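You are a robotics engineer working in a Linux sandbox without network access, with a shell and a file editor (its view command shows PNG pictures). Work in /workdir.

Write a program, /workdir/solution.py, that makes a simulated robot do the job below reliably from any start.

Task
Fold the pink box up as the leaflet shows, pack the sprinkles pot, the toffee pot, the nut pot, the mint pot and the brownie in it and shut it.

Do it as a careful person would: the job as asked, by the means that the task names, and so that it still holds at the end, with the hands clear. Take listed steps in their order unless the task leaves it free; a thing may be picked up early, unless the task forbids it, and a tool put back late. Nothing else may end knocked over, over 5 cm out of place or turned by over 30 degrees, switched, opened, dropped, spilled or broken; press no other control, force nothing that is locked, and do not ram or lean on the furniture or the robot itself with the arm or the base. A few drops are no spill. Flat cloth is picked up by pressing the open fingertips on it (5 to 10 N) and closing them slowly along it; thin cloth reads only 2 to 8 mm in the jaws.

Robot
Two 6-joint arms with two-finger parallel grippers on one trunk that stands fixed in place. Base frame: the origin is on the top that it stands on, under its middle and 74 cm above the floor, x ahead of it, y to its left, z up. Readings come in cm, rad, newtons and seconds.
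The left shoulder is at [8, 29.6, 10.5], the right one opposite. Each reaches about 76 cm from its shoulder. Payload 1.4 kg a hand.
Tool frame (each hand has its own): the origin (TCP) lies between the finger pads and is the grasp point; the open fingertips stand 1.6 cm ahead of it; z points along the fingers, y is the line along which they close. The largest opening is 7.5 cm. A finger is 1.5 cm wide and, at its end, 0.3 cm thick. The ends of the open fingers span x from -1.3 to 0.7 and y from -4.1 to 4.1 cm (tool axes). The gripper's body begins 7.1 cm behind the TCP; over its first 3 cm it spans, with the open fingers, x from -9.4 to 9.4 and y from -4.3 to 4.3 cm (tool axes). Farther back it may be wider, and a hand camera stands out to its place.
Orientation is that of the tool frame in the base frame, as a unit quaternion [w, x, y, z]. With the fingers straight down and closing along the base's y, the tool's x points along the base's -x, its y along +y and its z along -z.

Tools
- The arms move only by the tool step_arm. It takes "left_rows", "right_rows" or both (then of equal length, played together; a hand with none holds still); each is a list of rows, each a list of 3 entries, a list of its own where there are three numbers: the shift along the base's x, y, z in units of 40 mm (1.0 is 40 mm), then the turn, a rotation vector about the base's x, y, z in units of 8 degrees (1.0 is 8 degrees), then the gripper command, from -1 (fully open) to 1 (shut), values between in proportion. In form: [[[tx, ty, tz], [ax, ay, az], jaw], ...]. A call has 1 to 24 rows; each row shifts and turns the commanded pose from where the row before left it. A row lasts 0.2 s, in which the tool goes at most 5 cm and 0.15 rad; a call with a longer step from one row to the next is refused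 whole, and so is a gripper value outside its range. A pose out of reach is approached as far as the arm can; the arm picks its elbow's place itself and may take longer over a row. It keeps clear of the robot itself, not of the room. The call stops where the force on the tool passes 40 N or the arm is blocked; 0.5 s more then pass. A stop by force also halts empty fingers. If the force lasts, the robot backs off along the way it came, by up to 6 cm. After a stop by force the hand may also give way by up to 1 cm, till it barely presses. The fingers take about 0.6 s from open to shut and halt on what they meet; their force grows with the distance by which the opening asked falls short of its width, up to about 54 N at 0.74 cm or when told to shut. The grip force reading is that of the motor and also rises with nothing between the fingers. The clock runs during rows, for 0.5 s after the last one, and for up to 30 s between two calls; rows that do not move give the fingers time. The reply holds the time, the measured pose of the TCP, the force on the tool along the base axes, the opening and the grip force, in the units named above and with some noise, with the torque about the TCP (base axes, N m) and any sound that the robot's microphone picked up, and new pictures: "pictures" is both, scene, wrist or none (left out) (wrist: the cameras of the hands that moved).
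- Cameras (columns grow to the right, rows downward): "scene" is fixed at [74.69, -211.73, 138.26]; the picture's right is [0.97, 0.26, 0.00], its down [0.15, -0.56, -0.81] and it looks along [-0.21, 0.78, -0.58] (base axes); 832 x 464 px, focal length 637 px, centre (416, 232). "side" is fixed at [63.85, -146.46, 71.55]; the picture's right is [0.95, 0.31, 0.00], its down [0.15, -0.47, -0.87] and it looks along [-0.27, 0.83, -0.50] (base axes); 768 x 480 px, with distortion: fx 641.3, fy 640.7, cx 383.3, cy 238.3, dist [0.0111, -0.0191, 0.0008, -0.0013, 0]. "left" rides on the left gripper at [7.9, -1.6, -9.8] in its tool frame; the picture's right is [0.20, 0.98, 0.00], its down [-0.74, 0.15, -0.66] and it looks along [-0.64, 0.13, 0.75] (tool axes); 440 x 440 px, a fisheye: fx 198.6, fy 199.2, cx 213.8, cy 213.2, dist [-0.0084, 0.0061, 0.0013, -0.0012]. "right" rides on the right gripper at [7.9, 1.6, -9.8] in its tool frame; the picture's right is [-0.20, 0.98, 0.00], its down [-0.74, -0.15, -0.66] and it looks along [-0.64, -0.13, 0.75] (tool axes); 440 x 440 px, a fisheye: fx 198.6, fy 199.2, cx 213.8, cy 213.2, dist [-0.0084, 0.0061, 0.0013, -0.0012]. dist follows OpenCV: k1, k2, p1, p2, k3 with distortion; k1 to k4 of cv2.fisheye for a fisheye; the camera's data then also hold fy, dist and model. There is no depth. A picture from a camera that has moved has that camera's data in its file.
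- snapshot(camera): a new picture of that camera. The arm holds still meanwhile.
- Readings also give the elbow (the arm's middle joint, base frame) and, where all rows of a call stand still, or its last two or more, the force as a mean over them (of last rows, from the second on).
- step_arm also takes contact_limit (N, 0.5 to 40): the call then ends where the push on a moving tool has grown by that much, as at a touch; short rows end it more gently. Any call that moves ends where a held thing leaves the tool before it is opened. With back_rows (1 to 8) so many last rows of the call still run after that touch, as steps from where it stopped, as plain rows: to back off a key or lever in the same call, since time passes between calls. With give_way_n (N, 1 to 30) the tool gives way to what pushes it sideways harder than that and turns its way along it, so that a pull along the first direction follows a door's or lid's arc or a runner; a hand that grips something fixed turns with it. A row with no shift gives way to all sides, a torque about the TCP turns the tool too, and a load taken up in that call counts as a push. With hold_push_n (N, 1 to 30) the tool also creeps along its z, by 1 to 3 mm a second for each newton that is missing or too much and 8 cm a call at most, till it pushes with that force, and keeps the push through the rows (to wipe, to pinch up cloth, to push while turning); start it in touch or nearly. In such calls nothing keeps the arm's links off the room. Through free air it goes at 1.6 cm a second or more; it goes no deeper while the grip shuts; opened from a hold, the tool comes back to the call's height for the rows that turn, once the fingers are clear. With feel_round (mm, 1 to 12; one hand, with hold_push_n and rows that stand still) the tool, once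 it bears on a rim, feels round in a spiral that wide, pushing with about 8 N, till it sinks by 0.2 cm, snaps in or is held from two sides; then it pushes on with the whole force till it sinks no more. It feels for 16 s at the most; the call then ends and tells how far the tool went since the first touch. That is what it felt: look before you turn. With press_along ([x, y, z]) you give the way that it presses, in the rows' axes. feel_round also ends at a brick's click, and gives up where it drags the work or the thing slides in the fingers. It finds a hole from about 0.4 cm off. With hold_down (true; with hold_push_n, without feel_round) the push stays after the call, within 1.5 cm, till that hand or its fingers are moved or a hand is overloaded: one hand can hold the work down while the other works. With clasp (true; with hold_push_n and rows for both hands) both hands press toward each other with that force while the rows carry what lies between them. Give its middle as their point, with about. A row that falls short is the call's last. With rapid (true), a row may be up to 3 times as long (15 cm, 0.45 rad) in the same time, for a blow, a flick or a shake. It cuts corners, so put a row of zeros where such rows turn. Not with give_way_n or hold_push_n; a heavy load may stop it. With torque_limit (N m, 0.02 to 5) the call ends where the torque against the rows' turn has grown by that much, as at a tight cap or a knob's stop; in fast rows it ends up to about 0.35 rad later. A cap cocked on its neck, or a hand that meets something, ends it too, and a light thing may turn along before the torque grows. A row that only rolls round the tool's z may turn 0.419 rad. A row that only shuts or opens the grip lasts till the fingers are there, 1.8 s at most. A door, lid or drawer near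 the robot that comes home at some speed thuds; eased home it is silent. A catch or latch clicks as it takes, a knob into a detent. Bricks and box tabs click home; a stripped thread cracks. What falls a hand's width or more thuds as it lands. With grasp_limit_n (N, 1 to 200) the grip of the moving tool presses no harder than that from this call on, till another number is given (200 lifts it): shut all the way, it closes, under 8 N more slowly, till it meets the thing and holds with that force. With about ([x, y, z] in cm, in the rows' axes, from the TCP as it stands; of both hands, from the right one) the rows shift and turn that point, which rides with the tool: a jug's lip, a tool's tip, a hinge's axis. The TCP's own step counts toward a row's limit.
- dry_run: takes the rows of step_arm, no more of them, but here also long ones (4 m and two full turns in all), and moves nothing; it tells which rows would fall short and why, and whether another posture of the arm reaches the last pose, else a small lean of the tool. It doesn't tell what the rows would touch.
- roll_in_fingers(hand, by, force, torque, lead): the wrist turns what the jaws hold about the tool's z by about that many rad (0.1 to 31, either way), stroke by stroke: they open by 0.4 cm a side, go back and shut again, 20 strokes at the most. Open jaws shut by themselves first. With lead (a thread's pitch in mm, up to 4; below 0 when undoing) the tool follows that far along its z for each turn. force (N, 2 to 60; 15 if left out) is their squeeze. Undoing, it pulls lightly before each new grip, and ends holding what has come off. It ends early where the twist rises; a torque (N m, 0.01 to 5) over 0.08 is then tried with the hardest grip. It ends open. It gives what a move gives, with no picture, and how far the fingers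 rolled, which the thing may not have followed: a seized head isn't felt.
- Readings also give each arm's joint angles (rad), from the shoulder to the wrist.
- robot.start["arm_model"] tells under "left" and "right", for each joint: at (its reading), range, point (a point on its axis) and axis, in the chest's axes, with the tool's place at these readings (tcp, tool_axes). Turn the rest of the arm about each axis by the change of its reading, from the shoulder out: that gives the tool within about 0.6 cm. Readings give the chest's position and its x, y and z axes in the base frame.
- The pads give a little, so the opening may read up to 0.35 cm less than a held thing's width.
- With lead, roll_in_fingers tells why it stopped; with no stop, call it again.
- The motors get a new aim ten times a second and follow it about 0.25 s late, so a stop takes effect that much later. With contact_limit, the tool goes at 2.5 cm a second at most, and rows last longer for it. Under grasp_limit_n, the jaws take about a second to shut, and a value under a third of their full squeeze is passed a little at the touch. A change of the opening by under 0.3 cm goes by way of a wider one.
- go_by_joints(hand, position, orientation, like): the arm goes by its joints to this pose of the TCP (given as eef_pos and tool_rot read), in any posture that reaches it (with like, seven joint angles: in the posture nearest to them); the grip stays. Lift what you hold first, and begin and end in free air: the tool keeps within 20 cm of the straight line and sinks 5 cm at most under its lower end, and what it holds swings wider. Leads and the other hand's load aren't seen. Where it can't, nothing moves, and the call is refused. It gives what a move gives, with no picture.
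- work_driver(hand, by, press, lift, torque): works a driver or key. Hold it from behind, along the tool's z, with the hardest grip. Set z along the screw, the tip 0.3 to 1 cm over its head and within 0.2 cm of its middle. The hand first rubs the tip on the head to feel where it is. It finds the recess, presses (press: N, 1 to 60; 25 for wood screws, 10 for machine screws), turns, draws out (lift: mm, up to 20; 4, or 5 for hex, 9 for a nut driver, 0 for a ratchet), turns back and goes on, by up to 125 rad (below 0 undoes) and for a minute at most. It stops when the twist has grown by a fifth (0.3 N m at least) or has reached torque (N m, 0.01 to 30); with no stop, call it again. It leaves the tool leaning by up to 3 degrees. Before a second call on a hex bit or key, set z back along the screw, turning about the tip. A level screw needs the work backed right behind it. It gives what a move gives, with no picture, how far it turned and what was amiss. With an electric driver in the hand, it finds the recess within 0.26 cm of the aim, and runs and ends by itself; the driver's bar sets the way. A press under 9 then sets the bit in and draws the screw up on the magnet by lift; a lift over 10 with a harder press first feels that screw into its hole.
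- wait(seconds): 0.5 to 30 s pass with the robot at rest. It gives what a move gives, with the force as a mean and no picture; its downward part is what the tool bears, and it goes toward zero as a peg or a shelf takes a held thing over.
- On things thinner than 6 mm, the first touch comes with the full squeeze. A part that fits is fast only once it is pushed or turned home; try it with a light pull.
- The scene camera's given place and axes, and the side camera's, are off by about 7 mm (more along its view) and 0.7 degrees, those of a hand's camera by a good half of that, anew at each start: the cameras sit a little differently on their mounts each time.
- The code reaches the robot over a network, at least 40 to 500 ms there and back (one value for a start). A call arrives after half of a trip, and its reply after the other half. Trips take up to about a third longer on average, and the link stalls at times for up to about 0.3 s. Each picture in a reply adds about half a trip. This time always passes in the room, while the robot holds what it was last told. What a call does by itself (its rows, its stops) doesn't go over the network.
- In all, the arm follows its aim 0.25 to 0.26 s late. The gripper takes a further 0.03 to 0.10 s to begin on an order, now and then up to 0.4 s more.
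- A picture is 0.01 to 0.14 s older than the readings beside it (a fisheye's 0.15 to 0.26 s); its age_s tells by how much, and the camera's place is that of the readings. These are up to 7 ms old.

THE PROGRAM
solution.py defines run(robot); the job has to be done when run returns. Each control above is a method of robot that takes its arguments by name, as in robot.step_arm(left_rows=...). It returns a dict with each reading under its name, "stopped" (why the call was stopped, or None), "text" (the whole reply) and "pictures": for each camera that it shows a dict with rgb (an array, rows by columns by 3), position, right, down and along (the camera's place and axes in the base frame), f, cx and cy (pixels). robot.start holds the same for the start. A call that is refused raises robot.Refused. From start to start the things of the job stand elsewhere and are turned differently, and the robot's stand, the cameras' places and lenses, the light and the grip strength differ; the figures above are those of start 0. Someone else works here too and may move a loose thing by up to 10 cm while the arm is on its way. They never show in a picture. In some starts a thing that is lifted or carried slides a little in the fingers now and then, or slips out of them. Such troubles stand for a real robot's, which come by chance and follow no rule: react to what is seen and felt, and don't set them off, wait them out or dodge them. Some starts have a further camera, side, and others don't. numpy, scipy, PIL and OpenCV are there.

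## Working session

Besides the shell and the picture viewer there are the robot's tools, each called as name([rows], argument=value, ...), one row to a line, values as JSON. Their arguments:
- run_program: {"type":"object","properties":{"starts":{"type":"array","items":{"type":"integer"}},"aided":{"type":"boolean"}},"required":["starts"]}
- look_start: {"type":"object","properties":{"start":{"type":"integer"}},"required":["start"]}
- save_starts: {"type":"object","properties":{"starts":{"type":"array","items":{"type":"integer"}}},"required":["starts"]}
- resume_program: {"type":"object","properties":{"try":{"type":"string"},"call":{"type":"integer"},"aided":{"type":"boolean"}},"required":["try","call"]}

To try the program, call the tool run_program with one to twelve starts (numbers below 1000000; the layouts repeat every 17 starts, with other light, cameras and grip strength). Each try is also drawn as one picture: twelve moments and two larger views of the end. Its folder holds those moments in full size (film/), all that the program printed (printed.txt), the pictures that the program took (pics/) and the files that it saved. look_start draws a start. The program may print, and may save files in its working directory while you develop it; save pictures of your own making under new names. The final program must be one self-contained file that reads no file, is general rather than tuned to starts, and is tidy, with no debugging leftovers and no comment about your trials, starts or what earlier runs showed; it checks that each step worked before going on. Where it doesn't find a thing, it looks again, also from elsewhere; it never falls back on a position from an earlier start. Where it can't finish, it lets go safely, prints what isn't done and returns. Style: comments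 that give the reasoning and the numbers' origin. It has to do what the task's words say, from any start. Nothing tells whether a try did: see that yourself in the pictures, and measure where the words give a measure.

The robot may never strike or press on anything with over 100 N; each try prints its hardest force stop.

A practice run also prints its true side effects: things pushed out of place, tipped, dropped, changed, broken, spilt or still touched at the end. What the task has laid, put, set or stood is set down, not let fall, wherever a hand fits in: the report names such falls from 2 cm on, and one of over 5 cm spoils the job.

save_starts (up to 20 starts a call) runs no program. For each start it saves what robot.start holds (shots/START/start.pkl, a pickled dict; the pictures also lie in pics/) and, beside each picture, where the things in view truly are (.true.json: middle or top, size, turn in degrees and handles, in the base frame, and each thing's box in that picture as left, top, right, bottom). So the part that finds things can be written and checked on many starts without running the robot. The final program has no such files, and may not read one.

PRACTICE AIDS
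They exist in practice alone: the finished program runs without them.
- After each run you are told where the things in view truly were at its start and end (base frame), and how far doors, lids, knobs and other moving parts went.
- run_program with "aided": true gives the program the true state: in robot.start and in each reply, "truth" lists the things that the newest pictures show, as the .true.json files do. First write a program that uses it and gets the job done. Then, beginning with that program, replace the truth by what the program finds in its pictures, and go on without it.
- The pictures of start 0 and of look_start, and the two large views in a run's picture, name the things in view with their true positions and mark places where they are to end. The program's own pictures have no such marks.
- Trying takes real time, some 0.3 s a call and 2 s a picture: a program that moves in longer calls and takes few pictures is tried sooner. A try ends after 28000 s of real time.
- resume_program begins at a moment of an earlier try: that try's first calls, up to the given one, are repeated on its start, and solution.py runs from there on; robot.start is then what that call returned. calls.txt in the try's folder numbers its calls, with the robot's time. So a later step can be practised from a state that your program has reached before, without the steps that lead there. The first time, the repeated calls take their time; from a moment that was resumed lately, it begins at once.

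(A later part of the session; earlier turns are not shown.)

```bash
cd /workdir; wc -l src/*.py dev/*.py; cat src/00_head.py
```

```text
   138 src/00_head.py
   227 src/10_vision.py
   248 src/20_hand.py
    50 src/25_find.py
   319 src/30_fold.py
    34 src/40_lid.py
    24 dev/cam.py
   181 dev/card.py
    10 dev/clear.py
    15 dev/common.py
    13 dev/dbg.py
    13 dev/e1.py
     8 dev/e10.py
    20 dev/e2.py
    19 dev/e3.py
     9 dev/e4.py
    18 dev/e5.py
    17 dev/e6.py
     9 dev/e7.py
     8 dev/e8.py
     9 dev/e9.py
    94 dev/hooks.py
    35 dev/kin.py
    21 dev/lay.py
    59 dev/lib0.py
    41 dev/mock.py
    16 dev/mont.py
    17 dev/rect.py
    47 dev/s_far.py
    31 dev/s_front.py
    35 dev/s_tilt.py
    15 dev/t1.py
     5 dev/t10.py
    26 dev/t2.py
    12 dev/t3.py
    44 dev/t4.py
    11 dev/t5.py
    12 dev/t6.py
    12 dev/t7.py
    16 dev/t8.py
     7 dev/t9.py
    42 dev/vis.py
  1987 total
import math

import cv2
import numpy as np
from scipy.spatial.transform import Rotation

X, Y, Z = np.eye(3)


class GiveUp(Exception):
    """A step cannot be done; the text says which."""


class Stopped(Exception):
    """A move has not got to its end."""


def unit(v):
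    v = np.asarray(v, float)
    return v / np.linalg.norm(v)


def exp(v):
    """Rotation matrix of a rotation vector in radians."""
    return cv2.Rodrigues(np.asarray(v, float))[0]


def log(R):
    return Rotation.from_matrix(R).as_rotvec()


def rot(axis, degrees):
    return exp(unit(axis) * math.radians(degrees))


def frame(z, x):
    """Tool axes with the fingers along z and the camera as near to x as can be."""
    z = unit(z)
    x = unit(x - z * (x @ z))
    return np.stack([x, np.cross(z, x), z], 1)


def heading(degrees):
    return np.array([math.cos(math.radians(degrees)), math.sin(math.radians(degrees)), 0.0])


def bearing(v):
    return math.degrees(math.atan2(v[1], v[0]))


def wrap(degrees, period=360):
    return (degrees + period / 2) % period - period / 2


# ---------------------------------------------------------------- the arm's geometry
# Lengths and ranges are those of robot.start["arm_model"] for the right arm.
# The left arm is its mirror image and is worked in a mirrored world.
SHOULDER = np.array([6.0, -30.0, 10.5])
UPPER_ARM, FOREARM, FOREARM_BEND, WRIST_LINK = 26.4, 25.224, 0.2402, 7.4
WRIST_TO_TCP = np.array([4.4, 0.0, 16.62])
JOINT_LOW = np.array([-2.583, -1.536, FOREARM_BEND, -1.536, 0.035, -2.059])
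JOINT_HIGH = np.array([3.019, 2.059, 3.054, 1.536, 3.107, 2.059])


def joints(p, R):
    """Joint angles for a tool pose, with each joint's axis and a point on it."""
    wrist = p - R @ WRIST_TO_TCP
    w = wrist - SHOULDER
    q1 = math.atan2(w[1], w[0])
    out, side = np.array([math.cos(q1), math.sin(q1), 0]), np.array([-math.sin(q1), math.cos(q1), 0])
    z = R[:, 2]
    pitch = math.atan2(z @ out, z[2]) % (2 * math.pi)
    link = math.sin(pitch) * out + math.cos(pitch) * Z
    u, v = (w - WRIST_LINK * link) @ out - 2, (w - WRIST_LINK * link)[2]
    cos_elbow = (u * u + v * v - UPPER_ARM ** 2 - FOREARM ** 2) / (2 * UPPER_ARM * FOREARM)
    elbow = math.acos(min(1, max(-1, cos_elbow)))
    q2 = math.atan2(u, v) - math.atan2(FOREARM * math.sin(elbow), UPPER_ARM + FOREARM * math.cos(elbow))
    q3 = elbow + FOREARM_BEND
    x0 = math.cos(pitch) * out - math.sin(pitch) * Z
    y0 = np.cross(z, x0)
    q = np.array([q1, q2, q3, pitch - q2 - q3, math.acos(min(1, max(-1, z @ side))),
                  math.atan2(R[:, 0] @ y0, R[:, 0] @ x0)])
    p2 = SHOULDER + 2 * out
    p3 = p2 + UPPER_ARM * (math.sin(q2) * out + math.cos(q2) * Z)
    return q, np.array([Z, side, side, side, x0, z]), np.array([SHOULDER, p2, p3, wrist - WRIST_LINK * link, wrist, wrist])


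def forward(q):
    """The tool pose for these joint angles."""
    out, side = heading(math.degrees(q[0])), heading(math.degrees(q[0]) + 90)
    def along(angle): return math.sin(angle) * out + math.cos(angle) * Z
    pitch = q[1] + q[2] + q[3]
    wrist = SHOULDER + 2 * out + UPPER_ARM * along(q[1]) + FOREARM * along(q[1] + q[2] - FOREARM_BEND) + WRIST_LINK * along(pitch)
    z = math.sin(q[4]) * along(pitch) + math.cos(q[4]) * side
    R = exp(q[5] * z) @ frame(z, along(pitch + math.pi / 2))
    return wrist + R @ WRIST_TO_TCP, R


def outward(p):
    """The level direction from the shoulder to this point."""
    return unit((p - SHOULDER) * [1, 1, 0])


def foot_room(p, R):
    """How far the hand's camera is from the axis of the arm's first joint."""
    return math.hypot(*(p + R @ [7.9, 1.6, -9.8] - SHOULDER)[:2])


def margin(p, R):
    """How far (rad) the nearest joint is from its stop, or the hand's camera from the arm's own foot (15 cm count as 1)."""
    q = joints(p, R)[0]
    return min((q - JOINT_LOW).min(), (JOINT_HIGH - q).min(), (foot_room(p, R) - 9.5) / 15)


def within_reach(p, R):
    """This pose, or the one next to it that the joints' stops allow."""
    q = joints(p, R)[0]; allowed = np.clip(q, JOINT_LOW + 0.03, JOINT_HIGH - 0.03)
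    return (p, R) if (q == allowed).all() else forward(allowed)


def steps_to(a, b, cm, degrees):
    """Even steps from one pose (place, axes, gap) to another, none longer than given."""
    r = log(b[1] @ a[1].T); n = max(1, math.ceil(max(np.linalg.norm(b[0] - a[0]) / cm, math.degrees(np.linalg.norm(r)) / degrees) - 1e-6))
    return [(a[0] + (b[0] - a[0]) * t, exp(r * t) @ a[1], a[2] + (b[2] - a[2]) * t) for t in np.arange(1, n + 1) / n]


# N cm per rad, measured by pressing a fingertip on the table.
STIFFNESS = np.array([200.0, 300, 350, 18, 17, 8]) * 100


def loaded(p, R, force, point):
    """The pose to ask for, so that the soft joints stand at (p, R) while the tool presses with this force at this point."""
    _, axes, at = joints(p, R)
    give = np.cross(axes, point - at) @ force / STIFFNESS
    for j in range(5, -1, -1):
        H = exp(give[j] * axes[j])
        p, R = at[j] + H @ (p - at[j]), H @ R
    return p, R
```

```bash
cd /workdir; cat src/10_vision.py
```

```text
# ---------------------------------------------------------------- cameras
class Camera:
    """A picture with its lens; R (columns: right, down, along) and p place it."""
    def __init__(s, pic):
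        s.rgb = pic['rgb']; s.pic = pic
        s.p = np.array(pic['position'], float)
        u, _, vt = np.linalg.svd(np.stack([pic['right'], pic['down'], pic['along']], 1).astype(float))
        s.R = u @ vt
        s.f = np.array([pic['f'], pic.get('fy', pic['f'])]); s.c = np.array([pic['cx'], pic['cy']])
        s.model = pic.get('model'); s.k = pic.get('dist')
    def lens(s, Q):
        x, y, z = Q[..., 0], Q[..., 1], Q[..., 2]
        if s.model == 'fisheye':
            r = np.hypot(x, y) + 1e-9; t = np.arctan2(r, z); k = s.k; t2 = np.minimum(t * t, 2.0)
            g = t * (1 + t2 * (k[0] + t2 * (k[1] + t2 * (k[2] + t2 * k[3])))) / r
            a, b = x * g, y * g
        else:
            z = np.maximum(z, 1e-3); a, b = x / z, y / z
            if s.model == 'radial':
                k1, k2, p1, p2, k3 = s.k; r2 = np.minimum(a * a + b * b, 1.5); g = 1 + r2 * (k1 + r2 * (k2 + r2 * k3))
                a, b = a * g + 2 * p1 * a * b + p2 * (r2 + 2 * a * a), b * g + p1 * (r2 + 2 * b * b) + 2 * p2 * a * b
        return np.stack([a, b], -1) * s.f + s.c
    def project(s, P): return s.lens((np.asarray(P, float) - s.p) @ s.R)
    def local_rays(s, uv):
        want = (np.asarray(uv, float) - s.c) / s.f; ab = want.copy()
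        for _ in range(6):
            if s.model == 'fisheye':
                t = np.linalg.norm(ab, axis=-1, keepdims=True) + 1e-9
                Q = np.concatenate([ab / t * np.sin(t), np.cos(t)], -1)
            else:
                Q = np.concatenate([ab, np.ones_like(ab[..., :1])], -1)
            ab += want - (s.lens(Q) - s.c) / s.f
        return Q / np.linalg.norm(Q, axis=-1, keepdims=True)
    def rays(s, uv): return s.local_rays(uv) @ s.R.T
    def on_plane(s, uv, z):
        d = s.rays(uv); return s.p + d * ((z - s.p[2]) / d[..., 2:3])
def sample(img, uv):
    uv = np.asarray(uv, np.float32); sh = uv.shape[:-1]; uv = uv.reshape(-1, 2)
    n = len(uv); pad = -n % 256
    m = np.vstack([uv, np.zeros((pad, 2), np.float32)]).reshape(-1, 256, 2)
    out = cv2.remap(img, m[..., 0], m[..., 1], cv2.INTER_LINEAR, borderMode=cv2.BORDER_REPLICATE)
    return out.reshape(n + pad, -1)[:n].reshape(sh + img.shape[2:])
# ---------------------------------------------------------------- the blank
# Box frame: origin on the table under the middle of the base, +y toward the lid, z up.
CARD = 0.3
def make_panels():
    """name -> (parent, point on the crease, direction from the crease to the free edge, outline)."""
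    def both(half): return half + [(-x, y) for x, y in half[::-1]]
    P = {'base': (None, None, None, both([(8.65, -9.15), (8.65, 9.15)])),
         'front': ('base', (0, -9.15), (0, -1), both([(8.65, -14.27), (8.65, -9.15)])),
         'top': ('front', (0, -14.27), (0, -1), both([(8.3, -14.94), (8.35, -14.27)])),
         'inner': ('top', (0, -14.94), (0, -1), both([(3.05, -19.8), (3.1, -20.1), (6.3, -20.1), (6.35, -19.8), (8.05, -19.8), (8.3, -14.94)])),
         'back': ('base', (0, 9.15), (0, 1), both([(8.65, 9.15), (8.65, 14.28)])),
         'lid': ('back', (0, 14.28), (0, 1), both([(8.25, 14.28), (8.25, 31.6)])),
         'flap': ('lid', (0, 31.6), (0, 1), both([(7.75, 31.6), (7.0, 35.8)]))}
    for s, n in ((-1, 'L'), (1, 'R')):
        def m(points): return [(s * x, y) for x, y in points]
        P['side' + n] = ('base', (s * 8.65, 0), (s, 0), m([(8.65, -8.8), (13.8, -8.8), (13.8, 8.8), (8.65, 8.8)]))
        for e, w in ((-1, 'earF'), (1, 'earB')):
            P[w + n] = ('side' + n, (0, e * 8.8), (0, e), m([(9.05, e * 8.8), (13.6, e * 8.8), (13.6, e * 12.75), (12.65, e * 14.72), (9.05, e * 14.72)]))
        P['wing' + n] = ('lid', (s * 8.25, 0), (s, 0), m([(8.25, 14.85), (9.0, 15.0), (10.0, 15.65), (10.8, 16.5), (11.8, 18.0), (12.6, 19.6), (12.6, 29.3), (8.25, 31.0)]))
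    return P
PANELS = make_panels()
NAMES = list(PANELS)
CREASES = NAMES[1:]
SLOTS = [[(s * 2.92, -8.73), (s * 6.53, -8.73), (s * 6.53, -8.28), (s * 2.92, -8.28)] for s in (-1, 1)]
GRID, CORNER = 20, np.array([-15.0, -21.0])
def make_map():
    ids = np.full((58 * GRID, 30 * GRID), -1, np.int16)
    for i, poly in [(i, PANELS[n][3]) for i, n in enumerate(NAMES)] + [(-1, q) for q in SLOTS]:
        cv2.fillPoly(ids, [np.round((np.array(poly) - CORNER) * GRID).astype(np.int32)], i)
    return ids
ID_MAP = make_map()
def panel_at(xy):
    ij = np.round(np.clip((np.asarray(xy) - CORNER) * GRID, 0, np.array(ID_MAP.shape[::-1]) - 1)).astype(int)
    return ID_MAP[ij[..., 1], ij[..., 0]]
def make_edges(step=0.45):
    """Points along every outline: panel, place, outward normal, kind (0 cut, 1 crease, 2 slit)."""
    out = []
    for i, poly, hole in [(i, PANELS[n][3], False) for i, n in enumerate(NAMES)] + [(0, q, True) for q in SLOTS]:
        poly = np.array(poly, float); nxt = np.roll(poly, -1, 0)
        turn = np.sign(np.sum(poly[:, 0] * nxt[:, 1] - poly[:, 1] * nxt[:, 0])) * (-1 if hole else 1)
        for a, b in zip(poly, nxt):
            L = np.linalg.norm(b - a)
            if L < 0.4: continue
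            n = turn * np.array([b[1] - a[1], a[0] - b[0]]) / L; k = max(1, int(L / step))
            for t in (np.arange(k) + 0.5) / k:
                q = a + (b - a) * t; j = panel_at(q + 0.1 * n)
                if j >= 0:
                    if PANELS[NAMES[j]][0] == NAMES[i] and 'top' not in (NAMES[i], NAMES[j]): out.append([i, *q, *n, 1])
                else: out.append([i, *q, *n, 0])
    out = np.array(out)
    return out[:, 0].astype(int), out[:, 1:3], out[:, 3:5], out[:, 5].astype(int)
E_PANEL, E_XY, E_NORMAL, E_KIND = make_edges()
def axis_of(name):
    _, at, out, _ = PANELS[name]
    return np.array([*at, CARD / 2]), np.array([out[1], -out[0], 0.0])
def placements(angles):
    """Rotation and shift of each panel (flat place -> box frame) for these crease angles in degrees."""
    Rs, ts = [np.eye(3)], [np.zeros(3)]
    for name in NAMES[1:]:
        k = NAMES.index(PANELS[name][0]); at, ax = axis_of(name); H = rot(ax, angles.get(name, 0.0))
        Rs.append(Rs[k] @ H); ts.append(Rs[k] @ (at - H @ at) + ts[k])
    return np.array(Rs), np.array(ts)
def first_hit(Rs, ts, eye, d):
    """Distance along the rays d to the nearest card face, and its panel (-1: none)."""
    o = np.einsum('kji,kj->ki', Rs, eye - ts); dl = np.einsum('kji,nj->kni', Rs, d)
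    dz = np.where(np.abs(dl[..., 2]) < 1e-6, 1e-6, dl[..., 2]); best = np.full(dz.shape, np.inf)
    for face in (0.0, CARD / 2, CARD):
        t = (face - o[:, 2:3]) / dz
        hit = (t > 0) & (panel_at(o[:, None, :2] + t[..., None] * dl[..., :2]) == np.arange(len(Rs))[:, None])
        best = np.where(hit, np.minimum(best, t), best)
    t = best.min(0)
    return t, np.where(np.isfinite(t), best.argmin(0), -1)
def descendants(name):
    out = [name]
    for n in NAMES:
        if PANELS[n][0] in out: out.append(n)
    return [NAMES.index(n) for n in out]
class View(Camera):
    def __init__(s, pic):
        super().__init__(pic)
        im = s.rgb.astype(np.float32); h, w = im.shape[:2]
        s.light = cv2.GaussianBlur(im.mean(2), (0, 0), 0.7)
        s.pink = cv2.GaussianBlur(im[..., 0] + im[..., 2] - 2 * im[..., 1], (0, 0), 0.8)
        s.open = np.zeros((h, w), np.uint8)
        if s.model == 'fisheye': cv2.circle(s.open, tuple(np.round(s.c).astype(int)), 214, 1, -1)
        else: s.open[:] = 1
        s.open[:2] = s.open[-2:] = 0; s.open[:, :2] = s.open[:, -2:] = 0
        s.open = s.open.astype(np.float32)
    def block(s, polygons):
        for poly in polygons: cv2.fillPoly(s.open, [np.round(poly).astype(np.int32)], 0)
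def edge_points(view, R, p, angles):
    """The model's edges as the camera (R, p in the box frame) would see them."""
    Rs, ts = placements(angles); Rk, tk = Rs[E_PANEL], ts[E_PANEL]
    eye = np.einsum('nji,nj->ni', Rk, p - tk); above = eye[:, 2] > CARD / 2
    # Where a cut along the flutes shows, the pink ends at the far face of the card; a cut across them is not pink.
    facing = (np.sum((eye[:, :2] - E_XY) * E_NORMAL, 1) > 0) & (E_KIND == 0) & (np.abs(E_NORMAL[:, 0]) < 0.7)
    flat = np.column_stack([E_XY, np.where(above ^ facing, CARD, 0.0)])
    P = np.einsum('nij,nj->ni', Rk, flat) + tk
    along = np.einsum('nij,nj->ni', Rk[:, :, :2], E_NORMAL[:, ::-1] * [-1, 1])
    mid = np.einsum('nij,nj->ni', Rk, np.column_stack([E_XY - 0.3 * E_NORMAL, np.full(len(P), CARD / 2)])) + tk
    uv = view.lens((P - p) @ R); tang = view.lens((P + 0.1 * along - p) @ R) - uv
    size = np.linalg.norm(tang, axis=1) + 1e-9
    n = tang[:, ::-1] * [-1, 1] / size[:, None]
    n *= np.where(np.sum(n * (view.lens((mid - p) @ R) - uv), 1) > 0, -1, 1)[:, None]
    dist = np.linalg.norm(P - p, axis=1)
    seen = (sample(view.open, uv) > 0.99) & (((P - p) @ R)[:, 2] > 0.2 * dist) & (size > 0.12)
    k = np.flatnonzero(seen)
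    near, who = first_hit(Rs, ts, p, view.local_rays(uv[k] - 1.0 * n[k]) @ R.T)
    far, behind = first_hit(Rs, ts, p, view.local_rays(uv[k] + 1.5 * n[k]) @ R.T)
    ok = (who == E_PANEL[k]) & ((E_KIND[k] == 1) | (far > dist[k] + 0.2))
    k, behind = k[ok], behind[ok]
    return dict(k=k, P=P[k], uv=uv[k], n=n[k], behind=behind, Rs=Rs, ts=ts, dist=dist[k])
def search(view, e, reach, fine):
    """Offset along each normal to the best edge in the picture, and its weight."""
    step = 0.5 if reach < 6 else 1.0; s = np.arange(-reach - 3, reach + 3 + 1e-6, step); m = int(round(3 / step))
    uv = e['uv'][:, None] + s[None, :, None] * e['n'][:, None]
    pink, light, free = sample(view.pink, uv), sample(view.light, uv), sample(view.open, uv)
    def at(a, d): d = int(round(d / step)); return a[:, m + d:a.shape[1] - m + d]
    free = np.minimum(at(free, -2), at(free, 2)) > 0.99
    inside = at(light, -2) + 8
    kind = E_KIND[e['k']]; cut = (kind == 0) & (e['behind'] < 0)
    score = np.zeros_like(inside)
    score[cut] = ((at(pink, -1) - at(pink, 1)) / np.maximum(at(pink, -3), 15) * (at(pink, -2) / inside > 0.18) * (at(pink, 3) < 0.7 * at(pink, -3)))[cut] / 0.5
    if fine:
        both = (at(pink, -2) / inside > 0.18) & (at(pink, 2) / (at(light, 2) + 8) > 0.18)
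        crease = kind == 1; over = (kind == 0) & ~cut
        score[crease] = ((at(light, -3) + at(light, 3) - 2 * at(light, 0)) / inside * both)[crease] / 0.12
        score[over] = (np.abs(at(light, -1) - at(light, 1)) / inside * both)[over] / 0.08
    score *= free; off = s[m:len(s) - m]
    i = np.argmax(np.minimum(score, 1.5) * (1 - 0.3 * (off / reach) ** 2) + 0.01 * score, 1); row = np.arange(len(i))
    i = np.clip(i, 1, len(off) - 2)
    for _ in range(3): i = np.clip(i + (score[row, i + 1] > score[row, i]) - (score[row, i - 1] > score[row, i]), 1, len(off) - 2)
    a, b, c = score[row, i - 1], score[row, i], score[row, i + 1]
    good = (b > 0.4) & (b >= a) & (b >= c)
    return off[i] + step * 0.5 * (a - c) / np.minimum(a - 2 * b + c, -1e-6) * good, np.where(good, np.minimum(b, 1), 0) * np.where(cut, 1, 0.6)
def fit_card(view, R, p, cov, angles, reaches):
    """Camera pose in the box frame and crease angles that lay the model on the picture; cov is their spread beforehand."""
    angles = dict(angles); names = CREASES; x = np.zeros(6 + len(names)); prior = np.linalg.inv(cov)
    for reach in reaches:
        e = edge_points(view, R, p, angles)
        if len(e['k']) < 8: return None
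        d, w = search(view, e, reach, reach < 6)
        Q = (e['P'] - p) @ R
        G = np.stack([np.sum((view.lens(Q + 0.01 * a) - e['uv']) * e['n'], 1) / 0.01 for a in np.eye(3)], 1) @ R.T
        cols = [np.cross(G, e['P'] - p), -G]
        for n in names:
            k = NAMES.index(n); at, ax = axis_of(n)
            move = np.cross(e['Rs'][k] @ ax, e['P'] - e['Rs'][k] @ at - e['ts'][k])
            cols.append((np.sum(G * move, 1) * np.isin(E_PANEL[e['k']], descendants(n)))[:, None])
        J = np.hstack(cols); dx = np.zeros(len(x)); noise = max(reach / 8, 0.5)
        for wide in (6, 3, 2, 1.5, 1.2, 1.2):
            W = w / (1 + ((d - J @ dx) / (noise * wide)) ** 2) ** 2 / (2 * noise) ** 2
            A = J.T @ (J * W[:, None]) + prior
            dx = np.linalg.solve(A, J.T @ (W * d) - prior @ x)
        x += dx; R = exp(dx[:3]) @ R; p = p + dx[3:6]
        for n, a in zip(names, dx[6:]): angles[n] = angles.get(n, 0.0) + math.degrees(a)
    res = d - J @ dx; hit = (w > 0) & (np.abs(res) < 1.2)
    # An outline against the table nearly always shows; a crease or an edge against other card often does not.
    plain = (E_KIND[e['k']] == 0) & (e['behind'] < 0)
    score = np.where(plain, np.where(hit, 1.0, -1.0), np.where(hit, 0.6, -0.25)).sum()
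    return dict(R=R, p=p, angles=angles, e=e, res=res, hit=hit, plain=plain, score=score, cov=np.linalg.inv(A), x=x)
def hand_outline(opening, view, tool_R, tool_p, grow=0.45):
    """Picture polygons that the hand itself covers."""
    out = []
    def px(P): return view.project(np.array(P, float) @ tool_R.T + tool_p)
    for s in (-1, 1):
        h = opening / 2; pts = []
        for z, x0, x1, t in ((1.6 + grow, -1.3, 0.7, 0.3), (-1, -2.8, 1.0, 1.2), (-4, -5, 1.4, 2.2), (-7, -6, 1.8, 3.2)):
            pts += [(x, s * y, z) for x in (x0 - grow, x1 + grow) for y in (h - grow, h + t + grow)]
        out.append(cv2.convexHull(px(pts).astype(np.float32))[:, 0])
    out.append(np.array([(110, 285), (335, 275), (335, 350), (300, 440), (170, 440), (110, 345)]) - [214, 213] + view.c)
    return out
APEX = np.array([0.6, 0.15, 1.6])
def find_apex(view, guess):
    """The topmost point of the dark finger near this pixel, or None if the ground behind it is dark too."""
    k = 4; us, vs = np.meshgrid(np.arange(-22, 22, 1 / k), np.arange(-18, 26, 1 / k))
    patch = sample(view.light, np.stack([us, vs], -1) + guess)
    dark = np.percentile(patch[-10 * k:], 12); bright = np.percentile(patch[:8 * k], 40)
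    if bright < 1.7 * dark + 10: return None
    n, label, stats, _ = cv2.connectedComponentsWithStats((patch < 0.6 * dark + 0.4 * bright).astype(np.uint8))
    if n < 2: return None
    rows, cols = np.nonzero(label == 1 + np.argmax(stats[1:, 4]))
    top = rows < rows.min() + 2 * k
    if rows.min() == 0 or np.ptp(cols[top]) > 7 * k or np.ptp(cols[rows < rows.min() + 8 * k]) > 13 * k: return None
    return guess + [us[0, 0] + cols[top].mean() / k, vs[0, 0] + rows.min() / k]
```

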